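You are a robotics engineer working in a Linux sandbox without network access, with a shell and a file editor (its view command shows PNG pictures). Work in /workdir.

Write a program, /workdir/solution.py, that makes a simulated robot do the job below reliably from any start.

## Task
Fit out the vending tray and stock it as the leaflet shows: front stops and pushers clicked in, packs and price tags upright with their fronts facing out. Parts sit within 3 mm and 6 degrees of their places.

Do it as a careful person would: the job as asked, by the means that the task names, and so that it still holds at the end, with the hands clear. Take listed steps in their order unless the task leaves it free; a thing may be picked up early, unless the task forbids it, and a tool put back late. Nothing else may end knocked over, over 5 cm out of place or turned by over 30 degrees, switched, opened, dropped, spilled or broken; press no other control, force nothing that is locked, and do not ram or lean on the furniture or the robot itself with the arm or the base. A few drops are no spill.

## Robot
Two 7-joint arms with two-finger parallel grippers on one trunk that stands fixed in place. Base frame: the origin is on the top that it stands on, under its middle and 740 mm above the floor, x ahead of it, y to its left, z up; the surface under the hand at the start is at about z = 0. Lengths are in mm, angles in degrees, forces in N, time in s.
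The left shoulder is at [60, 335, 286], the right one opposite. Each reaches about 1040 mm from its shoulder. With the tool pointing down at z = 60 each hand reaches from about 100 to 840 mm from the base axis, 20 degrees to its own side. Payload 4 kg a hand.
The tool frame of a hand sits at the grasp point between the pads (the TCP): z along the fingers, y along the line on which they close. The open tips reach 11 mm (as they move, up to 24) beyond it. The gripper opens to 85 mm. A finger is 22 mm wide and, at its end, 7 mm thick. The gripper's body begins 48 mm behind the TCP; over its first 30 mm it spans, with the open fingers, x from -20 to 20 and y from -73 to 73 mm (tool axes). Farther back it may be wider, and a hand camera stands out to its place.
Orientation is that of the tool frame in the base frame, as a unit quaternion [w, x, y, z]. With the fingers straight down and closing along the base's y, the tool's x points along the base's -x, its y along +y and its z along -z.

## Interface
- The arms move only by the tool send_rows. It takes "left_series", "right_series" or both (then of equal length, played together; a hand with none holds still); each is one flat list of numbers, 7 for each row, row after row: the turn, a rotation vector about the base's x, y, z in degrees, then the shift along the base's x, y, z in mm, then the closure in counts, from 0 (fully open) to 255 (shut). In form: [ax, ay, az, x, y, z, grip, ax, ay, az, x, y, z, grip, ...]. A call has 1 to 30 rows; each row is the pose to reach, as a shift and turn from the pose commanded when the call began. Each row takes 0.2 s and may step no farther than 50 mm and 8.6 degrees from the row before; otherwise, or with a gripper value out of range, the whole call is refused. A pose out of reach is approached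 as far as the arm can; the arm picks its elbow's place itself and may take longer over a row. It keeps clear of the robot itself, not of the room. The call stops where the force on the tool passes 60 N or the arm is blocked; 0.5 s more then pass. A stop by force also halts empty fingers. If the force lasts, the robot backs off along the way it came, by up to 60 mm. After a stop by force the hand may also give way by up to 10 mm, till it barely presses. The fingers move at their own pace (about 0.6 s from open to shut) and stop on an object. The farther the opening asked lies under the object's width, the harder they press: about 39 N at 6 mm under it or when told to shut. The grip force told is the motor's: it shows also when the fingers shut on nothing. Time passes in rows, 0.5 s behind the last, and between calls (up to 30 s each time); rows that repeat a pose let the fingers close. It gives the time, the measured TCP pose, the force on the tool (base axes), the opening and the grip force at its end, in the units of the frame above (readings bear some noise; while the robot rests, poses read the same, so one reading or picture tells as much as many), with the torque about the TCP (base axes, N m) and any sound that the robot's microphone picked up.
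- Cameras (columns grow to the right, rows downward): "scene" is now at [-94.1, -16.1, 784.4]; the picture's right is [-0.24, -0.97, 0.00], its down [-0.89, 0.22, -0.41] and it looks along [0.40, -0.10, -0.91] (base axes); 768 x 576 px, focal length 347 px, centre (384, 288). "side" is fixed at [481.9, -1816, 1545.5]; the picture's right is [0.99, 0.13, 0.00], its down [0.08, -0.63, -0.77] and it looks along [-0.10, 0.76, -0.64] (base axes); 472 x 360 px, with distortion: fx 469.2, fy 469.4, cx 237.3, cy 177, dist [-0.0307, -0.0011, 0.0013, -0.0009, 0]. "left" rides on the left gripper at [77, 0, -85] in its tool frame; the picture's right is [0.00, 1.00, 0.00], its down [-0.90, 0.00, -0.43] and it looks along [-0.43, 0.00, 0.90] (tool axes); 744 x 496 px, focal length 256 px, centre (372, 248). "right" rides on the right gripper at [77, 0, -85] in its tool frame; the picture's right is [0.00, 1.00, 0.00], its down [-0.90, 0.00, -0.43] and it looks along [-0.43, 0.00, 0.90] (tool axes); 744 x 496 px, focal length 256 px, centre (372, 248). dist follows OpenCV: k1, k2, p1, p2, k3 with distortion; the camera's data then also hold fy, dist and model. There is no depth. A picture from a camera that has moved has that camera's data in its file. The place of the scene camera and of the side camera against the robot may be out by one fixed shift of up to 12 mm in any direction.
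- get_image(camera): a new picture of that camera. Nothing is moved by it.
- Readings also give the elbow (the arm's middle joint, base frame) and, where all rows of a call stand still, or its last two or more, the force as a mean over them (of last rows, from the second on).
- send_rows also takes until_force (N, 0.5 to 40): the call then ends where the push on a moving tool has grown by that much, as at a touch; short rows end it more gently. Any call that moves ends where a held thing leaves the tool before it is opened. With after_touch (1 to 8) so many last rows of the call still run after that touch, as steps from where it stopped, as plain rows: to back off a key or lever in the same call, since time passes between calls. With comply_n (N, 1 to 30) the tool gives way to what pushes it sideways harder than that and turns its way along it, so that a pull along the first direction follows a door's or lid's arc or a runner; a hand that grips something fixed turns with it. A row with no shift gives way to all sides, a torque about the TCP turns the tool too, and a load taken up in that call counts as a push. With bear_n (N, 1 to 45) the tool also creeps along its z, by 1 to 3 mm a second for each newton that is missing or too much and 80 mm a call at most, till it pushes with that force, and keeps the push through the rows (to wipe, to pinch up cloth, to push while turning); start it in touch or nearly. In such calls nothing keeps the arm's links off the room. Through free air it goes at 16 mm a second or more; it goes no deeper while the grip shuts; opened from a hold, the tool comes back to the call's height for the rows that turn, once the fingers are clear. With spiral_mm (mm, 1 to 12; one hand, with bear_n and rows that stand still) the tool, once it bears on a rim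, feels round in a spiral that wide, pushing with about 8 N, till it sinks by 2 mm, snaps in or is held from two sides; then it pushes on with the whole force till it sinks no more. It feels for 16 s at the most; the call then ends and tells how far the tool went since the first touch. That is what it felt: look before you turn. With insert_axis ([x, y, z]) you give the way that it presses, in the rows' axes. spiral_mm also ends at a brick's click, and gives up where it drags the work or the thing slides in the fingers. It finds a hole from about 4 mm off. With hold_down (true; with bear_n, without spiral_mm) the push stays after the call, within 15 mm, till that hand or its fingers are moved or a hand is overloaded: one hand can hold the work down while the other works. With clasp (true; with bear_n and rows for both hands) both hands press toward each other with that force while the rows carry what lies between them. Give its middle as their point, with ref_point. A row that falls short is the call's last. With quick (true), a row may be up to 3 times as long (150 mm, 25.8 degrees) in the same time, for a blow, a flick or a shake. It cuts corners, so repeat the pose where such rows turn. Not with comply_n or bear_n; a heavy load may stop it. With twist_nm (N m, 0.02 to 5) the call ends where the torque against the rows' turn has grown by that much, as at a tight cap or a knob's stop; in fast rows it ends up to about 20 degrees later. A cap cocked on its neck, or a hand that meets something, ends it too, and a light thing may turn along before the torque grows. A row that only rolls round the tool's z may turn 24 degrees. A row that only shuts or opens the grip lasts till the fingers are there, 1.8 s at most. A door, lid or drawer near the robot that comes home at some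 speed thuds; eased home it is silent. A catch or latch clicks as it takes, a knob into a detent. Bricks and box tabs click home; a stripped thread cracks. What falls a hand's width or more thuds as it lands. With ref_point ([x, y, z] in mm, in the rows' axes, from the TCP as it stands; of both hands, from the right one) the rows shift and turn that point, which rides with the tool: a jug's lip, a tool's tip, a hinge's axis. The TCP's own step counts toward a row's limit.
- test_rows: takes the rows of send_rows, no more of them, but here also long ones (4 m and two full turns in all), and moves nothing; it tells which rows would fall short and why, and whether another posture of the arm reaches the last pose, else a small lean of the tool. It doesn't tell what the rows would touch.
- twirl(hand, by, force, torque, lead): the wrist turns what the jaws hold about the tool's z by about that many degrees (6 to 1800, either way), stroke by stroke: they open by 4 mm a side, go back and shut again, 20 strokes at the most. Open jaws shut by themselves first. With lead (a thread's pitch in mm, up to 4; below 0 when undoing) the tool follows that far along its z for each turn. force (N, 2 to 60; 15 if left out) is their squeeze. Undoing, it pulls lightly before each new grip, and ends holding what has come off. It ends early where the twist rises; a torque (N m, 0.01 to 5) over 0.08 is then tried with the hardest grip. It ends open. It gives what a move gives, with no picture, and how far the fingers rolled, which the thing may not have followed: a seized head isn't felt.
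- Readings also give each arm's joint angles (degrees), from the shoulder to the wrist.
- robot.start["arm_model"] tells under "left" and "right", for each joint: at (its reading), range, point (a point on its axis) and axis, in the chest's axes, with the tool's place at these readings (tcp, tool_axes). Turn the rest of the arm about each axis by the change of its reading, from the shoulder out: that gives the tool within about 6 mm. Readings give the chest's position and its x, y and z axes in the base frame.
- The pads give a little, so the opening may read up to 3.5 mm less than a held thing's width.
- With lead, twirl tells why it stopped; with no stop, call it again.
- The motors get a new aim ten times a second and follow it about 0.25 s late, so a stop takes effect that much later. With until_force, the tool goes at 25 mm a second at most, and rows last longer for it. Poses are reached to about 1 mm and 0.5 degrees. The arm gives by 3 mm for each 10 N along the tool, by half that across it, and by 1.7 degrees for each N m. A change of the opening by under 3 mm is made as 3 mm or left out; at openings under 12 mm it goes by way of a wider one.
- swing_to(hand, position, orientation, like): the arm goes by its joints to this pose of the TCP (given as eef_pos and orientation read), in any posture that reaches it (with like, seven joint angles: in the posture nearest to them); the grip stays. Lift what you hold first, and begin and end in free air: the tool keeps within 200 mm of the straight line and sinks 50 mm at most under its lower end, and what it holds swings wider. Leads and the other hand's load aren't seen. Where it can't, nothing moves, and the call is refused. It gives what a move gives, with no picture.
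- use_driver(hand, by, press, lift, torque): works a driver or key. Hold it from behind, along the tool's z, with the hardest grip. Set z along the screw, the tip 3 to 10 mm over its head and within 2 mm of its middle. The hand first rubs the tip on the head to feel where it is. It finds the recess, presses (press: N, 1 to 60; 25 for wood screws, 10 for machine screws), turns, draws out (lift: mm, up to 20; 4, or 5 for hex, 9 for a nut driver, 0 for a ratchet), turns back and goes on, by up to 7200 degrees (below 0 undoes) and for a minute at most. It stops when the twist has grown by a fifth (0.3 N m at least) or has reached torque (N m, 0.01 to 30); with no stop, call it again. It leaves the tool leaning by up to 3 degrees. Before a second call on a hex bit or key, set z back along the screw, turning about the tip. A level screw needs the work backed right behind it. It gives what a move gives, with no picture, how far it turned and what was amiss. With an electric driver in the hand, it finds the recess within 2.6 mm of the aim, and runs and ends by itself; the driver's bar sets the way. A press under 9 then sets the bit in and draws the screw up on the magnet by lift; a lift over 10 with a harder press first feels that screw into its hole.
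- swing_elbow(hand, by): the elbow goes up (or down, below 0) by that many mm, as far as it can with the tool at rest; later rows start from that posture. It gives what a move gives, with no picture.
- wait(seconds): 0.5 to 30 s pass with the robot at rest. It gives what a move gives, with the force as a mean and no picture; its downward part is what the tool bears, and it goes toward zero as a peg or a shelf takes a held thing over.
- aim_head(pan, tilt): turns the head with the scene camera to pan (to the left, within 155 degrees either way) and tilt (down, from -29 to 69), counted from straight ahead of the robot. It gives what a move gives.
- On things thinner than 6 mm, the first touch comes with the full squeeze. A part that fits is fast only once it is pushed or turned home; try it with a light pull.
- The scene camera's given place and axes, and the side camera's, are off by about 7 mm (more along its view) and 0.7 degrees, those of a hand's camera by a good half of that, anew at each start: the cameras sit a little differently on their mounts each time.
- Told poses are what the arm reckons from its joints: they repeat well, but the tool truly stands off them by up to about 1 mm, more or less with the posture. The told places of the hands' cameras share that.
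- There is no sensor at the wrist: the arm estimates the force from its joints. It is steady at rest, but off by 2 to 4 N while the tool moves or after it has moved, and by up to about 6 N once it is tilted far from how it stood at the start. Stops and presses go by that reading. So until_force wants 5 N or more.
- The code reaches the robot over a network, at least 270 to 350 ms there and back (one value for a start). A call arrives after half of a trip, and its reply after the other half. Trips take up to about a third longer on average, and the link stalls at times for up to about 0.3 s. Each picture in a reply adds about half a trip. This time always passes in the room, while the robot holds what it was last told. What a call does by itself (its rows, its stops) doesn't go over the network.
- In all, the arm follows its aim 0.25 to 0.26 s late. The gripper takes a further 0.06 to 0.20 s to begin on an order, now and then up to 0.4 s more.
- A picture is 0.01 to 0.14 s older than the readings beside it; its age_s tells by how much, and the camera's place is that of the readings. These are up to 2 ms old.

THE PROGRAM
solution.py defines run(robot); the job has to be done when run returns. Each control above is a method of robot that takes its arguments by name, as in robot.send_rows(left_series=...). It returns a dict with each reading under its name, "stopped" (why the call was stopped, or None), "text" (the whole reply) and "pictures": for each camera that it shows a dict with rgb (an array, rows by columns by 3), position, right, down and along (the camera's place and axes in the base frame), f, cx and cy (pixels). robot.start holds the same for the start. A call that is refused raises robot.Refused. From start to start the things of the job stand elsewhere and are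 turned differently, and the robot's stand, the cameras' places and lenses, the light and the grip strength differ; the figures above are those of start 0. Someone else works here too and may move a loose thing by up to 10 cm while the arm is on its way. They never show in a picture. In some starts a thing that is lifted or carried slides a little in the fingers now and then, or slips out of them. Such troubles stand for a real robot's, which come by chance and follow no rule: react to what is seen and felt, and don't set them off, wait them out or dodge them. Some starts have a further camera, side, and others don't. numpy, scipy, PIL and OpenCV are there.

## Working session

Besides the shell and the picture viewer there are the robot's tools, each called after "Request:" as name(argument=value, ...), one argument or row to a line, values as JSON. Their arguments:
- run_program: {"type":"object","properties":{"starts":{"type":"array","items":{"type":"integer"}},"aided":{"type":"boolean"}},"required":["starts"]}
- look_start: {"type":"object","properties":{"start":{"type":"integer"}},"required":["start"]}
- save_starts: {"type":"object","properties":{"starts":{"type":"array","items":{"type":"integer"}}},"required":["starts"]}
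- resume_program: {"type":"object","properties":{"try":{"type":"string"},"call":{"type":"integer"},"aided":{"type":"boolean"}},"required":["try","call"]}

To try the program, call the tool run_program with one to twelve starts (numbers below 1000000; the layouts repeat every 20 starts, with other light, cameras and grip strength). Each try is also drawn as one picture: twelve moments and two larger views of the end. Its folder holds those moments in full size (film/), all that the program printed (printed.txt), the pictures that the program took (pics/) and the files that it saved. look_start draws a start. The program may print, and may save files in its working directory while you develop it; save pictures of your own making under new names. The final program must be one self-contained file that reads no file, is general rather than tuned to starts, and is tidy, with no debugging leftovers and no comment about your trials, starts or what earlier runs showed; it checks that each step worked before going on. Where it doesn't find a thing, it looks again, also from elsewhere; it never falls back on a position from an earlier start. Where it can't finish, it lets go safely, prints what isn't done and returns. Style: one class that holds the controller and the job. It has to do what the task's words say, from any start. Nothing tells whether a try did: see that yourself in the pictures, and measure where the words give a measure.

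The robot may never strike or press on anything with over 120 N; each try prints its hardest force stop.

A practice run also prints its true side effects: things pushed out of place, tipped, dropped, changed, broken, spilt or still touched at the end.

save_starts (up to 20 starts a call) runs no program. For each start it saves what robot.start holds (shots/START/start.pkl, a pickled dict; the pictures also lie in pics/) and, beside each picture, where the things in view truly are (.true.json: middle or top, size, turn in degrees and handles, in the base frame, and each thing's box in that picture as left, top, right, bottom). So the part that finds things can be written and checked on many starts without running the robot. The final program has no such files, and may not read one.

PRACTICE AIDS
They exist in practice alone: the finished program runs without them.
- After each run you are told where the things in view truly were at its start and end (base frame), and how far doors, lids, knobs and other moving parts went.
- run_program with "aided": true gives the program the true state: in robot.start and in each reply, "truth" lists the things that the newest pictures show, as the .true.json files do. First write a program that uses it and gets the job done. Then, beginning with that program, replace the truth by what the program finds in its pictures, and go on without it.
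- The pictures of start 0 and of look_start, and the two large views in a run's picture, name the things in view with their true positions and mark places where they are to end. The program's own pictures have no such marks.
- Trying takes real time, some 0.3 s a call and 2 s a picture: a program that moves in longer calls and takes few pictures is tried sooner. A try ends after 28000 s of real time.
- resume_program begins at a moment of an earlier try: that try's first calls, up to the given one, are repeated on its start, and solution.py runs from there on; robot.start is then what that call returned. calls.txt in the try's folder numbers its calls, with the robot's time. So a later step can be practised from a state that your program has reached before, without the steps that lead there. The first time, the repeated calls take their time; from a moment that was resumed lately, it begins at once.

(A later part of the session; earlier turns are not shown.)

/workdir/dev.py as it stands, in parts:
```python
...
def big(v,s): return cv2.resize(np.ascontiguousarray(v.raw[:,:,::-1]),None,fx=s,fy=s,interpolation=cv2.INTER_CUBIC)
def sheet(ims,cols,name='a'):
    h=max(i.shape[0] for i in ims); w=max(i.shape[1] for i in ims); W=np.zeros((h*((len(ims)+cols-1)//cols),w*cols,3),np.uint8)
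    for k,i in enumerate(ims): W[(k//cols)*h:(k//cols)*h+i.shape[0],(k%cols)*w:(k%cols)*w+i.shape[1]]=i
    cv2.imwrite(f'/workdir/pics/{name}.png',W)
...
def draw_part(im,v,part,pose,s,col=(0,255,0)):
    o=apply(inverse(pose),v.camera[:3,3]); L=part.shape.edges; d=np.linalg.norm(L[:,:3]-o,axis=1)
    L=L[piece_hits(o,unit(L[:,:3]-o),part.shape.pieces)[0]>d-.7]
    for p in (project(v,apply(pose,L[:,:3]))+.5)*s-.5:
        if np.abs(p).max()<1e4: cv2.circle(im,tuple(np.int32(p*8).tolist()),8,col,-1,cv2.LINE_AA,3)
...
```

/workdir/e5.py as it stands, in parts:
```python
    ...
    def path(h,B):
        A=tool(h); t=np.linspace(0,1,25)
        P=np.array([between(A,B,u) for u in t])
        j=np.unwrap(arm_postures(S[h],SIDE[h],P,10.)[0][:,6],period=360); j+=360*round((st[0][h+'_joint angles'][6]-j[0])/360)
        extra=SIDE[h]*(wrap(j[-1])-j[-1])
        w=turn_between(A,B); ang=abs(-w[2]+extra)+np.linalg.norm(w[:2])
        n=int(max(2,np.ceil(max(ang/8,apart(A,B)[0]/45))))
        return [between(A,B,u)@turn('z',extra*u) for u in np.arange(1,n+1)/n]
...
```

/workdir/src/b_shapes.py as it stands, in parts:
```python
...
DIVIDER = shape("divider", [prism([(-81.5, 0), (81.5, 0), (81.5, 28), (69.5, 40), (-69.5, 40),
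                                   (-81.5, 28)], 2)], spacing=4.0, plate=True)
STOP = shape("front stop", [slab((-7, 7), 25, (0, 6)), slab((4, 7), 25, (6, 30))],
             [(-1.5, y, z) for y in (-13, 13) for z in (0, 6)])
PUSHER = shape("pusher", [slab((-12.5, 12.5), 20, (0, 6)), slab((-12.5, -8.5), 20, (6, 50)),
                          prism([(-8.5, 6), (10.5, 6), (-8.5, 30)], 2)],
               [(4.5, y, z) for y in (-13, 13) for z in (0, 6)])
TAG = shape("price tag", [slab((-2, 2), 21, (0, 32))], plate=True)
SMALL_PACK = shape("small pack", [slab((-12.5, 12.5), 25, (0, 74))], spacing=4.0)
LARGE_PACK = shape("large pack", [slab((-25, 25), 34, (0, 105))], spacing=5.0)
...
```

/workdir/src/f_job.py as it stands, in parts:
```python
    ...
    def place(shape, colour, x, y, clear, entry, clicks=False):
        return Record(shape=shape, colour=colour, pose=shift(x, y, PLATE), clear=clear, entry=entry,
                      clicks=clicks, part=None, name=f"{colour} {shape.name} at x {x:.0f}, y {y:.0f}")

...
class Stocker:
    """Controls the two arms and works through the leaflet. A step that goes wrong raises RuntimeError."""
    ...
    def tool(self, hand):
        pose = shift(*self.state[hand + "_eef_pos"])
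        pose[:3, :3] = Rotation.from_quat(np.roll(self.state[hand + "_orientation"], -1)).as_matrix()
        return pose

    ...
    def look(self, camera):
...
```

```bash
cd /workdir; cat /tmp/t3a.txt /tmp/t3b.txt; grep -v "^ *[0-9.]* *note" runs/008_start1/log.txt | cut -c1-210 | sed -n 1,75p
```

```text
[('divider', 1052), ('front stop', 922), ('pusher', 1134), ('price tag', 608), ('small pack', 1240), ('large pack', 1864)]
1: di:l0.1 di:l0.1 di:l0.1 di:l0.2 fr:r1.3 fr:r1.3 fr:l2.6/15 pu:l0.3 pu:l0.3 pu:lH6.4/15 pr:r0.4 pr:r0.5 pr:rH7.3 sm:l0.7 sm:l0.8 sm:r0.3 sm:r0.3 la:r0.5 29s
2: di:l0.1 di:l0.1 di:l0.2 di:lH6.1 fr:r1.6 fr:r1.6 fr:rH7.8 pu:l0.3 pu:l0.8 pu:rH8.9/45 pr:r0.4 pr:l0.4 pr:l0.5 sm:l0.6 sm:l1.8/15 sm:r0.2 sm:linf/90[ 389. -391.] la:r0.4 26s
3: di:l0.2 di:l0.2 di:l0.2 di:l0.4 fr:l3.2 fr:rH7.6 fr:rH7.8 pu:l0.4 pu:r0.9 pu:rH10.5/30 pr:l0.6 pr:l0.5 pr:l0.5 sm:l2.7/15 sm:r4.9/30 sm:r0.9/15 sm:r1.4/15 la:r0.5 30s
7: di:l0.1 di:l0.1 di:l0.1 di:lH6.2 fr:r1.5 fr:r2.8/15 fr:rH7.5 pu:l0.3 pu:r0.8 pu:l1.8/15 pr:r0.4 pr:l0.4 pr:l0.5 sm:l0.7 sm:r1.0/15 sm:r0.2 sm:r0.4 la:r0.4 27s
8: di:l0.2 di:l0.3 di:l0.3 di:lH10.0 fr:r1.3 fr:r2.1 fr:lH10.7/45 pu:l0.2 pu:l0.3 pu:lH6.7 pr:r0.4 pr:r0.4 pr:r0.4 sm:r0.6 sm:l0.9 sm:r0.3 sm:r0.6 la:r0.4 26s
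10: di:l0.1 di:l0.1 di:l0.2 di:l0.3 fr:r2.1 fr:r3.6/15 fr:rH7.7 pu:l0.3 pu:l0.3 pu:r0.7 pr:r0.5 pr:l0.5 pr:l0.5 sm:l0.8 sm:l1.1 sm:l0.6 sm:linf/90[ 387. -311.] la:r0.4 69s
[('divider', 1052), ('front stop', 922), ('pusher', 1134), ('price tag', 608), ('small pack', 1240), ('large pack', 1864)]
12: di:l0.3 di:r0.5 di:r0.4 di:r0.4 fr:r1.6 fr:r1.7 fr:rH7.8/25 pu:l0.2 pu:r2.3/15 pu:rH7.4/30 pr:r3.4/30 pr:l1.5 pr:l0.8 sm:l0.8 sm:l7.3/30 sm:r0.6 sm:l1.4/15 la:r0.5 28s
13: di:l0.1 di:l0.1 di:l0.6 di:l0.2 fr:r1.3 fr:r1.4 fr:r1.5 pu:l0.4 pu:l0.9 pu:rH6.9/15 pr:r0.3 pr:l0.4 pr:l0.5 sm:l0.6 sm:r1.5/15 sm:l0.6 sm:r2.2/15 la:r0.4 27s
15: di:l0.1 di:l0.1 di:l0.2 di:l0.1 fr:r1.5 fr:r1.6 fr:rH7.1 pu:l0.3 pu:l0.3 pu:r1.7 pr:rH7.3 pr:l0.5 -- sm:l0.7 sm:l1.3/15 sm:r0.3 sm:l0.7 la:r0.4 33s
17: di:l0.2 di:l0.3 di:l0.4 di:lH6.3 fr:r1.4 fr:rH7.8 fr:lH10.2/45 pu:l0.2 pu:l0.9 pu:l2.0/15 pr:r0.4 pr:l0.6 pr:l0.6 sm:l0.9 sm:l4.3/15 sm:r0.5 sm:l0.7 la:r0.4 27s
18: di:l0.1 di:l0.1 di:l0.2 di:lH6.1 fr:r1.4 fr:r1.8 fr:rH7.3 pu:l0.2 pu:l0.4 pu:rH7.4/30 pr:r0.3 pr:r0.4 pr:l0.6 sm:l0.8 sm:l1.4/15 sm:r0.3 sm:r0.4 la:r0.5 26s
19: di:l0.1 di:l0.1 di:l0.2 di:lH6.2 fr:r1.4 fr:r1.7 fr:rH7.7 pu:l0.3 pu:r0.4 pu:l0.5 pr:r0.3 pr:r0.5 pr:l0.6 sm:l0.7 sm:l1.4/15 sm:r0.3 sm:l1.0 la:r0.5 64s
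0: di:l0.1 di:l0.1 di:lH6.2 di:linf/90[339. 233.] fr:r1.4 fr:r1.8 fr:rH7.4 pu:l0.3 pu:r0.7 pu:lH8.3/30 pr:r0.4 pr:l0.5 pr:rH7.2 sm:l1.3/15 sm:l1.8 sm:r0.7 sm:r1.1/15 la:r0.4 25s
14: di:l0.3 di:l0.5 di:r0.4 di:r0.5 fr:r2.3/15 fr:rH7.6 fr:rH8.6/40 pu:l0.3 pu:r2.3/15 pu:rH8.1/30 pr:r3.4/30 pr:l1.5 pr:l0.8 sm:l0.7 sm:l1.0 sm:l0.7 sm:r1.2/15 la:r0.5 27s
   3.1    l 12   [350.  439.9 299.9] e [ 0.  -0.1 -0.1][-0.   0.2  0.2] F [-0.4 -1.  -3.1] g 85.2 0.1
   6.5    r 12   [ 349.9 -440.7  300.3] e [-0.1 -0.7  0.3][ 0.2  0.  -0.1] F [-1.7  1.9 -0.2] g 85.2 0.0
   7.9 look 1 scene call 4
  13.5    l 10   [302.3  37.2 314.9] e [ 0.7  0.7 -0.1][ 0.2  0.1 -0.2] F [-0.7 -0.1 -2.7] g 85.2 0.0
  13.5 look 2 left call 6
  16.6    l 8   [324.5  58.7 144.8] e [-0.4  0.7 -0.2][ 0.2 -0.3 -0. ] F [-1.6 -0.9 -2. ] g 85.2 0.1
  16.6 look 3 left call 8
  20.3    l 10   [331.2  15.9  70.8] e [-0.4 -0.6  0.8][0.2 0.3 0. ] F [-0.3 -0.1 -2.5] g 85.2 0.0
  20.3 look 4 left call 10
  25.0    l 12   [357.5   2.2 145. ] e [ 0.1 -0.7  0. ][-0.2  0.1  0.1] F [ 0.  -0.6 -2. ] g 85.2 0.2
  25.0 look 5 left call 12
  29.0    l 11   [230.6 296.4 294.2] e [-1.  -0.1 -0.8][-0.2  0.2  0. ] F [-0.4 -1.7 -0.1] g 85.2 0.1
  29.0 look 6 left call 14
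  31.9    l 6   [452.5 296.8 294.8] e [ 0.9  0.3 -0.2][-0.  -0.2  0.2] F [ 0.2 -0.1 -2.7] g 85.2 0.1
  31.9 look 7 left call 16
  34.9    l 4   [350.6 429.2 300.8] e [ 0.6 -0.3  0.8][-0.2 -0.  -0.2] F [ 1.3 -1.2 -2.6] g 85.2 0.0
  38.6    r 10   [301.4 -58.1 315.1] e [-0.2 -0.6  0.1][0.2 0.2 0.1] F [-1.5  0.8  0.8] g 85.2 0.0
  38.6 look 8 right call 19
  42.5    r 8   [325.3 -77.9 144.6] e [ 0.4  1.1 -0.4][-0.3 -0.2 -0.2] F [-1.1  0.4  0.8] g 85.2 0.0
  42.5 look 9 right call 21
  46.0    r 10   [331.6 -37.1  70.4] e [-0.   0.4  0.4][-0.2  0.4  0.3] F [-1.6  0.9  1. ] g 85.2 0.0
  46.0 look 10 right call 23
  49.9    r 12   [357.6 -24.7 145.1] e [ 0.2 -0.8  0.1][0.  0.1 0. ] F [-1.9  0.7 -0.2] g 85.2 0.0
  49.9 look 11 right call 25
  53.6    r 11   [ 230.6 -316.8  295.1] e [-1.   0.7  0.1][ 0.2 -0.4 -0.4] F [0.  0.6 0.4] g 85.2 0.1
  53.6 look 12 right call 27
  57.0    r 6   [ 452.2 -318.7  295.4] e [ 0.6 -1.2  0.4][-0.4  0.2  0.3] F [-2.9  0.8  0.3] g 85.2 0.1
  57.0 look 13 right call 29
  60.1    r 4   [ 350.3 -449.3  299.6] e [ 0.3  1.2 -0.4][ 0.2  0.3 -0.3] F [-2.1  1.5 -0.9] g 85.2 0.0
  60.1 survey [334.6  -0.2] -0.24 -0.19 [333.4  -0.6] [546.1  42.5] {'left': (array([ 2. ,  0.4, -1.8]), array([0.3, 0. , 0.4])), 'right': (array([ 0.6,  2.2, -1. ]), array([ 0.2, -0.1,  0.1])), 'scene': (array
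  60.1 == fill white divider at x -8, y -100 call 30
  60.1   plan left 0.2  [397.6 242.2  50.2] lean 0 open 18 cpu 0.7
  60.1   plan left 0.2  [398.8 276.2  50.2] lean 0 open 18 cpu 0.6
  60.1   plan left 0.3  [407.5 180.6  46.1] lean 0 open 18 cpu 0.8
  60.1   plan left 0.2  [395.6 318.9  50.2] lean 0 open 18 cpu 0.6
  93.6    l 13   [395.2 317.9 105.1] e [-0.4 -1.  -0.1][-0.   0.3 -0.2] F [-0.8 -0.3 -2.6] g 17.6 0.1
  93.6 look 14 left call 32
  93.6   plan left -0.5  [395.  319.4  50.2] lean 0 open 18 cpu 0.6
  96.4    l 1   [395.  320.3  97.2] e [ 0.   0.9 -0. ][-0.1 -0.1  0.2] F [-0.7  1.5 -1.8] g 17.6 0.1
  99.8    l 12 9  [394.9 319.   50.2] e [-0.1 -0.4 -0. ][-0.1 -0.2  0.2] F [ 0.3  0.4 -1.6] g 17.6 0.0
 101.5    l 2   [395.  319.5  50.4] e [0.1 0.5 0.2][0.1 0.  0. ] F [ 0.3  2.1 -1.8] g 4.0 38.8
 103.9    l 4   [395.1 320.3  94.6] e [ 0.1  0.8 -0.8][ 0.1  0.2 -0.1] F [ 0.6 -0.9 -2.6] g 4.0 38.8
 103.9 - seat
 107.3    l 12   [ 325.  -100.8   87.2] e [-1.1 -0.7  0.9][-0.3 -0.1 -0.2] F [ 0.8  0.2 -2.1] g 4.0 38.5
 107.3 look 15 left call 38
 107.3   gauge True [3.9 0.1 2.1][-0.   0.1  0.1]
 107.3   tray [0.7 0.3 0.3][0. 0. 0.] 
 109.5    l 1   [324.3 -99.6  86.4] e [ 1.2  0.1 -0.8][0.3 0.1 0.2] F [ 0.9  0.3 -1.8] g 4.0 38.9
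 111.5    l 2 8  [323.1 -99.6  79.5] e [0.  0.1 0.8][-0.1  0.1  0.2] F [ 0.9 -1.1 -2.2] g 4.0 39.1
 112.6    l 1   [323.  -99.6  79.4] e [-0.1  0.1  0.7][-0.1  0.1  0.2] F [ 0.8 -1.  -2.1] g 4.0 39.3
 113.7    l 1   [322.9 -99.7  78.1] e [-0.2  0.  -0.6][ 0.5  0.1 -0.3] F [ 0.7 -0.8 -1.4] g 4.0 38.8
 114.7    l 1   [322.9 -99.7  79.2] e [-0.2  0.   0.5][-0.1 -0.5  0.2] F [ 0.7 -0.8 -1.1] g 4.0 38.9
 116.7    l 16 7 STOP : the force on the tool changed by as much as w [ 324.4 -100.2   75.9] e [ 1.3 -0.5 20.2][-0.1 -0.1  0. ] F [ 1.4 -0.7 -0.7] g 4.0 38.8
 117.8    l 1   [ 322.9 -100.    88.5] e [-1.5  0.2 -0.2][0.  0.1 0.1] F [-0.9 -1.6 -2.8] g 4.0 38.7
 117.8 look 16 left call 46
 117.8   gauge True [ 1.3  0.2 -1.3][-0.  -0.   0.2]
 117.8   tray [0.8 0.4 0.2][ 0.   0.  -0.1] 
 119.9    l 1   [322.1 -99.1  89. ] e [0.5 0.3 0.5][-0.1 -0.1  0.1] F [-1.2 -1.1 -2.6] g 4.0 38.7
 121.4    l 3 8  [ 321.3 -100.2   77.6] e [-0.3 -0.8  0.3][-0.1  0.4 -0.4] F [-2.  -0.5  0.4] g 4.0 38.2
 122.4    l 1   [321.4 -99.3  77.6] e [-0.2  0.1  0.3][ 0.2  0.1 -0. ] F [-2.4  0.4  1.5] g 4.0 38.9
 125.1    l 16 7 STOP : the force on the tool changed by as much as w [323.1 -99.   71. ] e [ 1.5  0.4 16.7][-0.  -0.1 -0. ] F [ 0.7  0.2 -0.2] g 4.0 38.9
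 126.4    l 2   [321.7 -99.   87.4] e [-1.4  0.   0.1][-0.  -0.1  0. ] F [-0.8  0.2 -0.9] g 4.0 38.9
 126.4 look 17 left call 52
 126.4   gauge True [-4.8 -0.  -1.4][-0.  -0.1 -0. ]
 126.4   tray [0.5 0.3 0.2][ 0.  -0.  -0.1] 
 128.5    l 1   [327.7 -99.5  87.1] e [ 0.5  0.  -0.3][-0.1 -0.2  0.1] F [ 0.5  0.5 -0.7] g 4.0 38.8
 130.0    l 3 8  [326.4 -99.1  75.4] e [-0.8  0.4 -0.5][-0.  -0.2  0. ] F [-0.2  0.7 -2.4] g 4.0 38.3
 131.0    l 1   [327.9 -99.1  75.9] e [0.7 0.4 0. ][-0.  -0.2  0.1] F [-0.4  0.5 -2.2] g 4.0 38.4
 132.1    l 1   [ 327.  -100.1   76.1] e [-0.2 -0.6  0.2][ 0.2  0.2 -0.3] F [ 0.4 -0.1 -3.9] g 4.0 38.4
 133.2    l 1   [ 327.1 -100.1   76.5] e [-0.1 -0.6  0.6][0.2 0.2 0.2] F [ 0.7 -0.2 -3.7] g 4.0 38.2
 137.0    l 16 7 STOP ): the force on the tool changed by as much as  [327.2 -99.4  59.5] e [-0.   0.1  6.6][-0.2 -0.4 -0.1] F [-1.1 -0.4 -0.4] g 4.0 38.9
 138.4    l 2   [327.2 -99.4  59.5] e [0. 0. 0.][0. 0. 0.] F [-1.  -0.4 -1.3] g 12.0 0.0
 140.1    l 4   [327.3 -99.  104.6] e [0.1 0.4 0.1][0. 0. 0.] F [-0.1 -1.4 -2.6] g 12.0 0.2
 140.1 look 18 left call 61
 140.1   tray [0.6 0.4 0.2][ 0.  0. -0.] 
```

```bash
cd /workdir && cat dev.py; cat runs/008_start1/calls.txt | sed -n 28,40p | cut -c1-200; ls runs/008_start1 | head -20
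```

```text
import pickle,glob,json,time,sys
for f in sorted(glob.glob('/workdir/src/[a-f]_*.py')): exec(compile(open(f).read(),f,'exec'))
np.set_printoptions(precision=2,suppress=True,linewidth=170)
def tool_of(r,h):
    T=shift(*r[h+'_eef_pos']); T[:3,:3]=Rotation.from_quat(r[h+'_orientation'],scalar_first=True).as_matrix(); return T
def hand_view(pic,r,h,name=''):
    v=make_view(pic); v.hand=h; v.name=name; v.tool=tool_of(r,h); v.raw=pic['rgb']; v.gap=r[h+'_finger_gap']
    v.screens=placed(v.tool,gripper_boxes(v.gap)[:-3]); v.blind=box_mask(v,grown(v.screens,4)); return v
def snapview(f,h):
    d=pickle.load(open(f,'rb')); return hand_view(d['pic'],d['r'],h,f.split('snap_')[1][:-4])
def calib(views,tray):
    S=[]
    for v in views:
        sc,p=match_tray(v,tray[:2,3],30,[np.degrees(np.arctan2(tray[1,0],tray[0,0]))],1.5)
        p,e,n=fit_lines(v,STRIPES,p,np.array([5,5,8,1,1,2.]),reaches=(7,4,2)); S.append((v,e)); v.q=(round(sc,2),n)
    return calibrate(S,tray)
def setcam(v,mounts):
    v.camera=v.told@mounts[v.hand]; v.blind=box_mask(v,grown(v.screens,1.5))
def draw_boxes(im,v,B,s=1,col=(0,255,0)):
    for c in corners(B):
        if ((c-v.camera[:3,3])@v.camera[:3,2]).min()<5: continue
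        p=(project(v,c)+.5)*s-.5
        for i in range(8):
            for b in(1,2,4):
                if not i&b: cv2.line(im,tuple(np.int32(p[i]*8).tolist()),tuple(np.int32(p[i|b]*8).tolist()),col,1,cv2.LINE_AA,3)
def big(v,s): return cv2.resize(np.ascontiguousarray(v.raw[:,:,::-1]),None,fx=s,fy=s,interpolation=cv2.INTER_CUBIC)
def sheet(ims,cols,name='a'):
    h=max(i.shape[0] for i in ims); w=max(i.shape[1] for i in ims); W=np.zeros((h*((len(ims)+cols-1)//cols),w*cols,3),np.uint8)
    for k,i in enumerate(ims): W[(k//cols)*h:(k//cols)*h+i.shape[0],(k%cols)*w:(k%cols)*w+i.shape[1]]=i
    cv2.imwrite(f'/workdir/pics/{name}.png',W)
def pyaw(T): return np.degrees(np.arctan2(T[1,0],T[0,0]))
def ortho(v,frame,a,b,plane,val,s=8,gain=1.0,gamma=.7):
    """a: (axis,from,to) across ; b: (axis,from,to) down ; plane axis = val"""
    ua=np.arange(a[1],a[2],np.sign(a[2]-a[1])/s); ub=np.arange(b[1],b[2],np.sign(b[2]-b[1])/s)
    P=np.zeros((len(ub),len(ua),3)); P[...,a[0]]=ua[None]; P[...,b[0]]=ub[:,None]; P[...,plane]=val
    px=project(v,apply(frame,P)).astype(np.float32)
    im=cv2.remap(np.ascontiguousarray(v.raw[:,:,::-1]),px[...,0],px[...,1],cv2.INTER_CUBIC)
    im=np.clip(255*(im/255.*gain)**gamma,0,255).astype(np.uint8)
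    st=1 if s>=10 else 2 if s>=5 else 10 if s>=1.5 else 20; lab=5 if s>=10 else 10 if s>=4 else 20 if s>=2 else 100 if s<1.5 else 50
    for k,(ax,f,t) in enumerate((a,b)):
        for u in range(int(min(f,t)),int(max(f,t))+1):
            if u%st: continue
            p=int(round(abs(u-f)*s)); L=12 if u%lab==0 else 5
            cv2.line(im,(p,0) if k==0 else (0,p),(p,L) if k==0 else (L,p),(0,255,255),1)
            if u%lab==0: cv2.putText(im,str(u),(p-12,24) if k==0 else (14,p+4),0,.4,(0,255,255),1)
    return im
def draw_part(im,v,part,pose,s,col=(0,255,0)):
    o=apply(inverse(pose),v.camera[:3,3]); L=part.shape.edges; d=np.linalg.norm(L[:,:3]-o,axis=1)
    L=L[piece_hits(o,unit(L[:,:3]-o),part.shape.pieces)[0]>d-.7]
    for p in (project(v,apply(pose,L[:,:3]))+.5)*s-.5:
        if np.abs(p).max()<1e4: cv2.circle(im,tuple(np.int32(p*8).tolist()),8,col,-1,cv2.LINE_AA,3)
def crop(im,v,pt,s,w,h=None):
    c=np.int32((project(v,pt)+.5)*s); h=h or w; im=cv2.copyMakeBorder(im,h,h,w,w,0); c=np.clip(c,0,[im.shape[1]-2*w,im.shape[0]-2*h]); return im[c[1]+h//2:c[1]+h//2+h,c[0]+w//2:c[0]+w//2+w]
28 57.0 s send_rows
29 57.4 s get_image
30 60.1 s send_rows
31 93.6 s send_rows
32 93.9 s get_image
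33 96.4 s send_rows
34 99.8 s send_rows
35 101.5 s send_rows
36 103.9 s send_rows
37 107.3 s send_rows
38 107.6 s get_image
39 109.5 s send_rows
40 111.5 s send_rows
c0030.pkl
c0061.pkl
c0079.pkl
c0098.pkl
c0117.pkl
calls.txt
film
film.png
log.txt
pics
printed.txt
solution.py
v001.pkl
v002.pkl
v003.pkl
v004.pkl
v005.pkl
v006.pkl
v007.pkl
v008.pkl
```

```bash
cd /workdir && grep -v "^ *[0-9.]* *note" runs/008_start1/log.txt | cut -c1-200 | awk '/== fill blue/{f=1} f' | sed -n 1,75p
```

```text
 253.4 == fill blue front stop at x -72, y 70 call 117
 253.4   plan right 1.7  [288.1 229.2  41.1] lean 0 open 17 cpu 0.4
 253.4   plan right 1.7  [159.2 187.4  41.1] lean 0 open 17 cpu 0.4
 253.4   plan right 3.2  [301.9 403.3  43.3] lean 15 open 17 cpu 0.4
 259.5    l 12   [350.4 439.4 298.5] e [ 0.4 -0.4 -1.5][-0.1  0.1 -0.3] F [-2.2 -0.1 -1.5] g 12.0 0.1
 264.6    r 17   [159.3 186.2  96.9] e [ 0.1 -1.2  0.8][-0.   0.2  0. ] F [ 0.1  0.6 -0.1] g 16.8 0.1
 264.6 look 28 right call 120
 264.6   plan right 0.5  [159.3 185.9  41.1] lean 0 open 17 cpu 0.4
 267.6    r 1   [159.  186.1  88. ] e [-0.3  0.2 -0.1][-0.2 -0.3 -0. ] F [0.  0.9 0.3] g 16.8 0.0
 271.6    r 12 9  [158.6 187.2  40.9] e [-0.7  1.3 -0.2][ 0.3  0.3 -0. ] F [-0.9  0.1  1.1] g 16.8 0.1
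 273.1    r 2   [158.7 187.1  40.7] e [ 0.1 -0.1 -0.2][0. 0. 0.] F [-0.9  0.1  1.2] g 2.8 37.3
 274.8    r 4   [158.8 186.9  85.9] e [ 0.1 -0.2  0.2][0. 0. 0.] F [ 0.3  0.4 -0.2] g 2.8 37.8
 274.8 - seat
 276.8    r 5   [268.4  71.  100.7] e [-0.3 -0.6  0. ][-0.2 -0.   0.3] F [-0.7  1.7  0.4] g 2.8 37.2
 276.8 look 29 right call 126
 276.8   gauge True [ 0.3  0.4 -0.2][-0.   0.1  0.1]
 276.8   tray [-1.  -0.8 -0.1][-0.   0.  -0.4] 
 278.6    r 1   [268.6  71.  100.6] e [ 0.6 -0.  -0.1][-0.1 -0.  -0.3] F [-1.7  0.2  1. ] g 2.8 37.8
 281.0    r 8 8  [267.1  71.6  70.2] e [-0.9  0.6 -0.2][-0.  -0.1 -0.3] F [-0.1  1.6  1.1] g 2.8 37.6
 282.1    r 1   [268.8  70.7  70. ] e [ 0.8 -0.3 -0.4][-0.  -0.1  0.2] F [-0.9  1.4  0.2] g 2.8 37.5
 283.1    r 1   [267.6  71.8  71.2] e [-0.4  0.8  0.8][-0.  -0.1  0.2] F [-1.1 -0.3 -1.6] g 2.8 37.8
 284.2    r 1   [268.7  70.4  69.8] e [ 0.7 -0.6 -0.6][-0.   0.5 -0.3] F [-1.5  1.2  0.6] g 2.8 37.7
 288.0    r 15 7 STOP d): the force on the tool changed by as much as [267.8  70.9  53.9] e [-0.2 -0.1  6.5][ 0.1 -0.  -0.2] F [-0.6  0.4  0.7] g 2.8 37.7
 288.0 - press
 289.5    r 3   [268.1  71.5  53.8] e [0.3 0.6 4.1][ 0.1 -0.2  0.4] F [-1.5 -1.4  9.1] g 2.8 37.9
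 290.9    r 3   [268.1  71.5  53.6] e [0.  0.  5.1][ 0.2 -0.2  0. ] F [-1.8 -2.8 18.9] g 2.8 37.8
 292.4    r 3   [267.9  71.2  52.6] e [-0.2 -0.3  4.9][-0.1 -0.1 -0. ] F [-4.1 -7.3 30.2] g 2.8 37.4 heard: snap
 293.9    r 3   [267.9  71.2  52.6] e [0.  0.  5.2][0. 0. 0.] F [ -5.4 -10.5  40.9] g 2.8 37.5
 295.1    r 2   [268.2  71.3  51.9] e [0.3 0.1 2.2][ 0.2 -0.2  0. ] F [ -5.7 -11.6  44.8] g 2.8 37.5
 296.4    r 2   [268.2  71.4  51.8] e [  0.    0.1 -12.4][-0.1  0.2  0. ] F [-2.5 -3.4 18.9] g 2.8 37.9
 298.3    r 2   [268.1  71.3  51.8] e [-0.1 -0.1  0. ][0. 0. 0.] F [-1.4  0.8  0.3] g 10.8 0.1
 299.9    r 4   [267.3  70.8  88.1] e [-0.8 -0.5 -8.7][ 0.2 -0.   0. ] F [-0.2  1.1 -0.8] g 10.8 0.1
 299.9 !! seat the right hand fell short of its pose
 299.9 - recover
 301.4    l 2   [350.5 439.5 298.7] e [ 0.   0.  -0.1][0. 0. 0.] F [-2.1 -0.3 -1.8] g 16.0 0.1
 302.7    r 2   [267.3  70.7  87.7] e [0.1 0.  0. ][-0.  -0.2 -0. ] F [-0.2  1.  -0.8] g 14.8 0.0
 304.3    r 4   [267.8  71.1 138.1] e [0.5 0.4 0.4][ 0.2 -0.   0. ] F [-0.9  0.1 -1.1] g 14.8 0.1
 304.3   plan right 2.0  [268.7  70.3  53.1] lean 0 open 17 cpu 0.5
 310.3    r 21   [268.1  70.  110.1] e [-0.5 -0.4 -0.6][ 0.4  0.2 -0.2] F [-1.4  0.8  0.8] g 18.0 0.0
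 311.6    r 2   [268.5  70.4 108.4] e [-0.2  0.1  0.3][-0.1 -0.1 -0. ] F [-0.1  1.8  0.7] g 18.0 0.2
 311.6 look 30 right call 146
 311.6   plan right 1.5  [268.   70.   53.1] lean 0 open 17 cpu 0.5
 314.3    r 1   [268.1  69.8  99.5] e [ 0.1 -0.2 -0.6][-0.2  0.   0.1] F [-1.   1.4  1.7] g 18.0 0.1
 317.6    r 12 9  [268.7  69.9  53.3] e [ 0.7 -0.1  0.2][-0.2  0.   0.1] F [-1.1  0.2  0.4] g 18.0 0.0
 319.3    r 2   [268.5  70.   53.5] e [-0.2  0.1  0.2][ 0.  -0.  -0.1] F [-1.2  0.8  0.4] g 2.8 37.9
 321.1    r 4   [268.4  70.6  98.5] e [-0.1  0.6  0. ][ 0.2 -0.2  0. ] F [-1.1  1.1 -1.2] g 2.8 37.7 heard: pop
 321.1 - seat
 322.3    r 1   [268.1  69.9 101.4] e [-0.6 -0.1 -0.1][ 0.  -0.2 -0.2] F [ 0.6  0.5 -1.1] g 2.8 37.2
 322.3 look 31 right call 152
 322.3   gauge True [-0.1  0.3 -0.3][-0.  0.  0.]
 322.3   tray [-1.  -1.2 -0.1][ 0.   0.  -0.1] 
 324.0    r 1   [268.2  68.9 101.3] e [ 0.1  0.1 -0.1][-0.  -0.1 -0.1] F [ 0.7  1.1 -0.6] g 2.8 37.3
 326.5    r 8 8  [268.4  68.4  71.4] e [ 0.3 -0.4  0.3][-0.   0.5 -0.1] F [-1.5  1.4  1.7] g 2.8 38.0
 327.6    r 1   [268.4  68.3  71.2] e [ 0.3 -0.5  0.1][-0.  -0.1  0.5] F [-1.8  1.9  0.7] g 2.8 37.9
 328.6    r 1   [268.5  69.8  71.3] e [0.4 1.  0.2][-0.  -0.1 -0.1] F [-0.9  1.4  0.1] g 2.8 37.6
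 329.7    r 1   [267.3  68.4  71.1] e [-0.8 -0.4  0. ][-0.  -0.1 -0.1] F [-1.1  1.  -0.1] g 2.8 37.6
 333.6    r 16 7 STOP d): the force on the tool changed by as much as [267.9  68.5  54.7] e [-0.2 -0.3  6.6][-0.  -0.1 -0.1] F [-1.1  1.6  2.4] g 2.8 37.6
 333.6 - press
 335.0    r 3   [268.3  69.3  54.6] e [0.4 0.8 4.1][0.1 0.4 0. ] F [-2.5 -1.3  9.2] g 2.8 37.6
 336.5    r 3   [268.5  69.2  54.1] e [ 0.2 -0.1  5.3][ 0.3 -0.  -0. ] F [-2.4 -3.  19. ] g 2.8 37.6
 338.1    r 4   [268.1  68.8  53.2] e [-0.4 -0.4  5.5][-0.1  0.1  0.1] F [-5.  -8.1 33.2] g 2.8 38.0 heard: snap
 339.6    r 3   [268.2  68.8  53.2] e [0.1 0.  4.9][ 0.1 -0.1 -0. ] F [ -6.7 -11.3  43.7] g 2.8 37.9
 340.9    r 2   [268.4  69.2  51.8] e [0.2 0.4 1.2][ 0.2 -0.1 -0. ] F [ -7.7 -10.2  45.7] g 2.8 38.0
 342.2    r 2   [268.3  69.3  51.8] e [ -0.1   0.1 -12.1][-0.2  0.   0. ] F [-4.2 -3.  19.8] g 2.8 37.5
 344.1    r 2   [268.2  69.3  51.7] e [-0.1  0.  -0.1][ 0.1 -0.1 -0. ] F [-1.1  0.9  0.4] g 10.8 0.1
 345.7    r 4   [267.9  68.4  87.9] e [-0.3 -0.9 -8.8][-0.5  0.   0. ] F [-0.7  0.9 -0.3] g 10.8 0.1
 345.7 !! seat the right hand fell short of its pose
 345.7 - recover
 347.2    l 2   [350.5 439.5 298.7] e [0. 0. 0.][0. 0. 0.] F [-2.3 -0.4 -1.8] g 20.0 0.1
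 348.4    r 2   [267.9  68.3  87.9] e [0. 0. 0.][0. 0. 0.] F [-0.5  0.7 -0.3] g 14.8 0.0
 350.2    r 4   [268.3  68.8 138.1] e [0.4 0.5 0.2][0. 0. 0.] F [-0.4 -0.3 -1.3] g 14.8 0.1
 350.2   plan left 2.1  [267.9  69.7  53.1] lean 0 open 17 cpu 0.5
 356.4    r 21   [ 342.2 -394.2  284.6] e [-0.3 -1.  -0.5][-0.2 -0.1  0.2] F [-1.   0.4  0.4] g 14.8 0.0
 357.7    r 2   [ 349.9 -439.5  299.8] e [-0.1  0.7 -0.2][ 0.1  0.1 -0. ] F [-1.2  1.1  0.6] g 14.8 0.1
 361.0    l 11   [267.7  69.4 108.4] e [-0.2 -0.3  0.3][ 0.2  0.1 -0.1] F [ 1.7 -0.4 -1.7] g 16.8 0.0
```

```bash
cd /workdir
cat > rv.py <<'E'
from dev import *
SH={x.name:x for x in (DIVIDER,STOP,PUSHER,TAG,SMALL_PACK,LARGE_PACK)}
def restore(job,c):
    for k in ("gaps","mounts","tray","bench","leaflet","shunned"): setattr(job,k,c[k])
    for p,q in zip(job.parts,c["parts"]):
        vars(p).update(q,shape=SH[q["shape"]],place=None if q["place"] is None else job.places[q["place"]])
        if p.place: p.place.part=p
def loadf(f):
    d=pickle.load(open(f,'rb'))
    if 'pic' not in d:
        J=Stocker(Record(start=d['state'])); restore(J,d); return J
    pic=dict(d['pic'],rgb=cv2.imdecode(d['pic']['rgb'],1))
    J=Stocker(Record(start=d['state'],get_image=lambda camera:{'pictures':{camera:pic}})); restore(J,d)
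    v=J.look(d['cam']); v.raw=pic['rgb']; v.file=f; return J,v,d['truth']
def load(run,s,n): return loadf(f'/workdir/runs/{run:03d}_start{s}/v{n:03d}.pkl')
def overlay(J,v,s=2,tray=None):
    im=big(v,s)
    for p in J.parts:
        if p.hand: draw_part(im,v,p,J.tool(p.hand)@p.grip,s,(0,0,255))
        elif p.pose is not None: draw_part(im,v,p,p.pose,s)
    return im
if __name__=='__main__':
    run,s=map(int,sys.argv[1:3]); ims=[]
    for n in sys.argv[3:]:
        J,v,t=load(run,s,int(n.rstrip('r'))); z=2 if len(sys.argv)==4 else 1
        ims.append(big(v,z) if n.endswith('r') else overlay(J,v,z))
    sheet(ims,min(2,len(ims)))
E
python3 rv.py 8 1 15
```

```text
(no output)
```

View /workdir/pics/a.png

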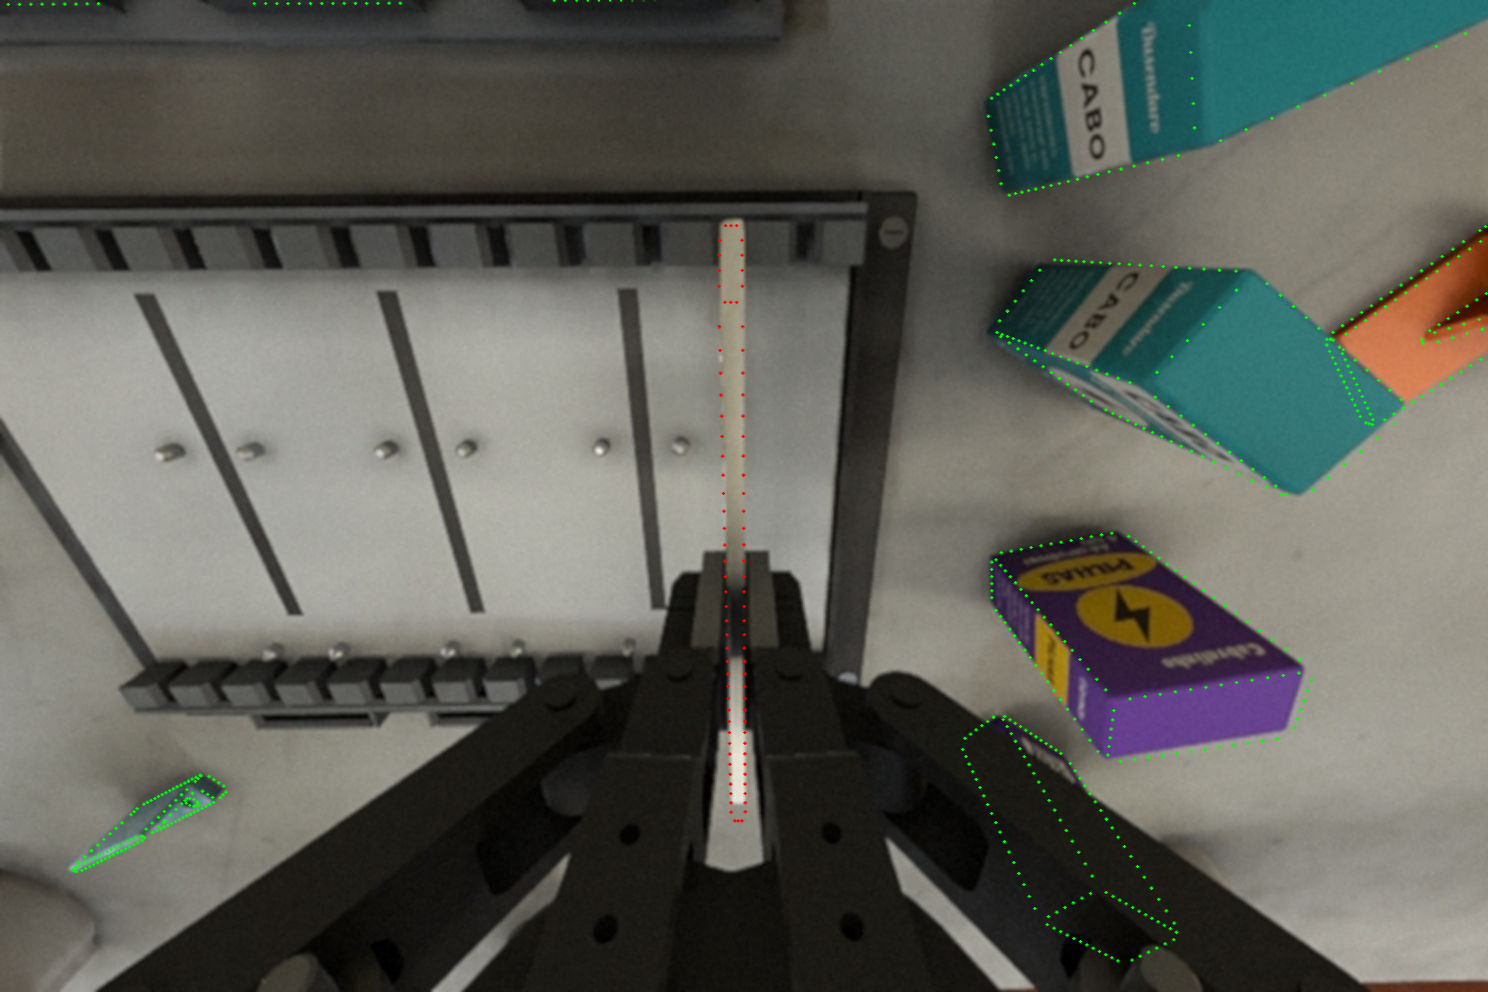

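```bash
cd /workdir && grep -E "look|gauge|note|!!|OK|STOP" runs/008_start4/log.txt | cut -c1-150 | sed -n 32,62p; cat > /tmp/a.py <<'E'
import sys; sys.path.insert(0,'/workdir')
from rv import *
ims=[]
for s,n in ((4,14),(4,15),(4,16),(4,17),(1,14),(1,18)):
    J,v,t=load(8,s,n); im=big(v,2); ims.append(im[100:900,620:860])
sheet(ims,6)
E
python3 /tmp/a.py
```

```text
  93.3 look 14 left call 32
  93.3     note white divider [347.8 209.   24.4] t0 m0.87(0.93,0.81) sh1.00 L0 true-est [ 0.2 -0.  -0.4] yaw 0 tilt 0
  93.3     note red price tag [411.2  75.6  20.3] t0 m0.77(0.87,0.66) sh0.82 L10 true-est [ 1.8 -0.6 -0.3] yaw -0 tilt 0
  93.3     note white divider [348.2 243.   24.4] t0 m0.81(0.80,0.82) sh0.88 L0 true-est [-0.2 -0.  -0.4] yaw -180 tilt 0
  93.3     note white divider [357.1 345.6  20. ] t0 m0.90(0.89,0.90) sh1.00 L0 true-est [-0.1  0.4  0. ] yaw 180 tilt 0
  93.3     note white divider [342.6 276.8  24.4] t0 m0.89(0.87,0.90) sh1.00 L0 true-est [-0.6  0.2 -0.4] yaw -180 tilt 0
  93.3     note blue front stop [207.5 212.2   2.6] t115 m0.91(0.97,0.85) sh1.00 L120 true-est [ 0.5 -1.2  0.4] yaw -180 tilt 116
 106.0 look 15 left call 38
 106.0     note white divider [ 275.3 -100.    60. ] t0 m0.66(0.56,0.76) sh0.84 L0 true-est [0.7 0.  0. ] yaw 1 tilt 0
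 106.0   gauge True [0.3 0.  0.8][-0.   0.2  0.2]
 116.3    l 15 7 STOP ): the force on the tool changed by as much as  [ 276.2 -100.2   59.3] e [-0.  -0.2  4.7][-0.2  0.4 -0.3] F [-1.2 -1.   0.5] g 3
 119.3 look 16 left call 47
 119.3     note white divider [ 276.6 -100.2   24. ] t0 m0.82(0.96,0.69) sh1.00 L0 true-est [0.4 0.2 8. ] yaw 0 tilt 0
 119.3 !! confirm the white divider at x -8, y -100 is not seated (off by 8.0 mm and 0.1 degrees)
 129.1 look 17 left call 52
 129.1     note white divider [ 276.5 -100.2   24. ] t0 m0.87(0.97,0.76) sh1.00 L0 true-est [0.5 0.2 8. ] yaw 1 tilt 0
 129.1     note purple small pack [ 236.1 -290.3   37. ] t0 m0.76(0.93,0.60) sh1.00 L0 true-est [0.9 1.3 0. ] yaw -179 tilt 0
 139.5 look 18 left call 58
 139.5     note white divider [276.1 -99.9  60.4] t0 m0.60(0.51,0.69) sh0.83 L0 true-est [ 0.9 -0.1  7.6] yaw -0 tilt 0
 139.5   gauge True [-0.8 -0.1 -0.3][ 0.  -0.   0.2]
 153.1 look 19 left call 67
 153.1     note white divider [276.5 -99.5  24. ] t0 m0.81(0.95,0.68) sh1.00 L0 true-est [ 0.5 -0.5  8. ] yaw 0 tilt 0
 153.1 !! confirm the white divider at x -8, y -100 is not seated (off by 8.0 mm and 0.1 degrees)
 161.3 look 20 left call 72
 161.3     note white divider [276.8 -99.8  24. ] t0 m0.85(0.97,0.73) sh1.00 L0 true-est [ 0.2 -0.2  8. ] yaw 0 tilt 0
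 161.3     note purple small pack [ 236.  -290.1   37. ] t0 m0.78(0.94,0.63) sh1.00 L0 true-est [1.  1.1 0. ] yaw -179 tilt 0
 171.4 look 21 left call 78
 171.4     note white divider [ 275.7 -100.5   60.3] t0 m0.59(0.52,0.67) sh0.83 L0 true-est [0.3 0.5 7.7] yaw -0 tilt 0
 171.4   gauge True [ 0.1  0.  -0.1][ 0.  -0.   0.3]
 185.1 look 22 left call 87
 185.1     note white divider [ 276.6 -100.4   24. ] t0 m0.85(0.95,0.74) sh1.00 L0 true-est [0.4 0.4 8. ] yaw 0 tilt 0
```

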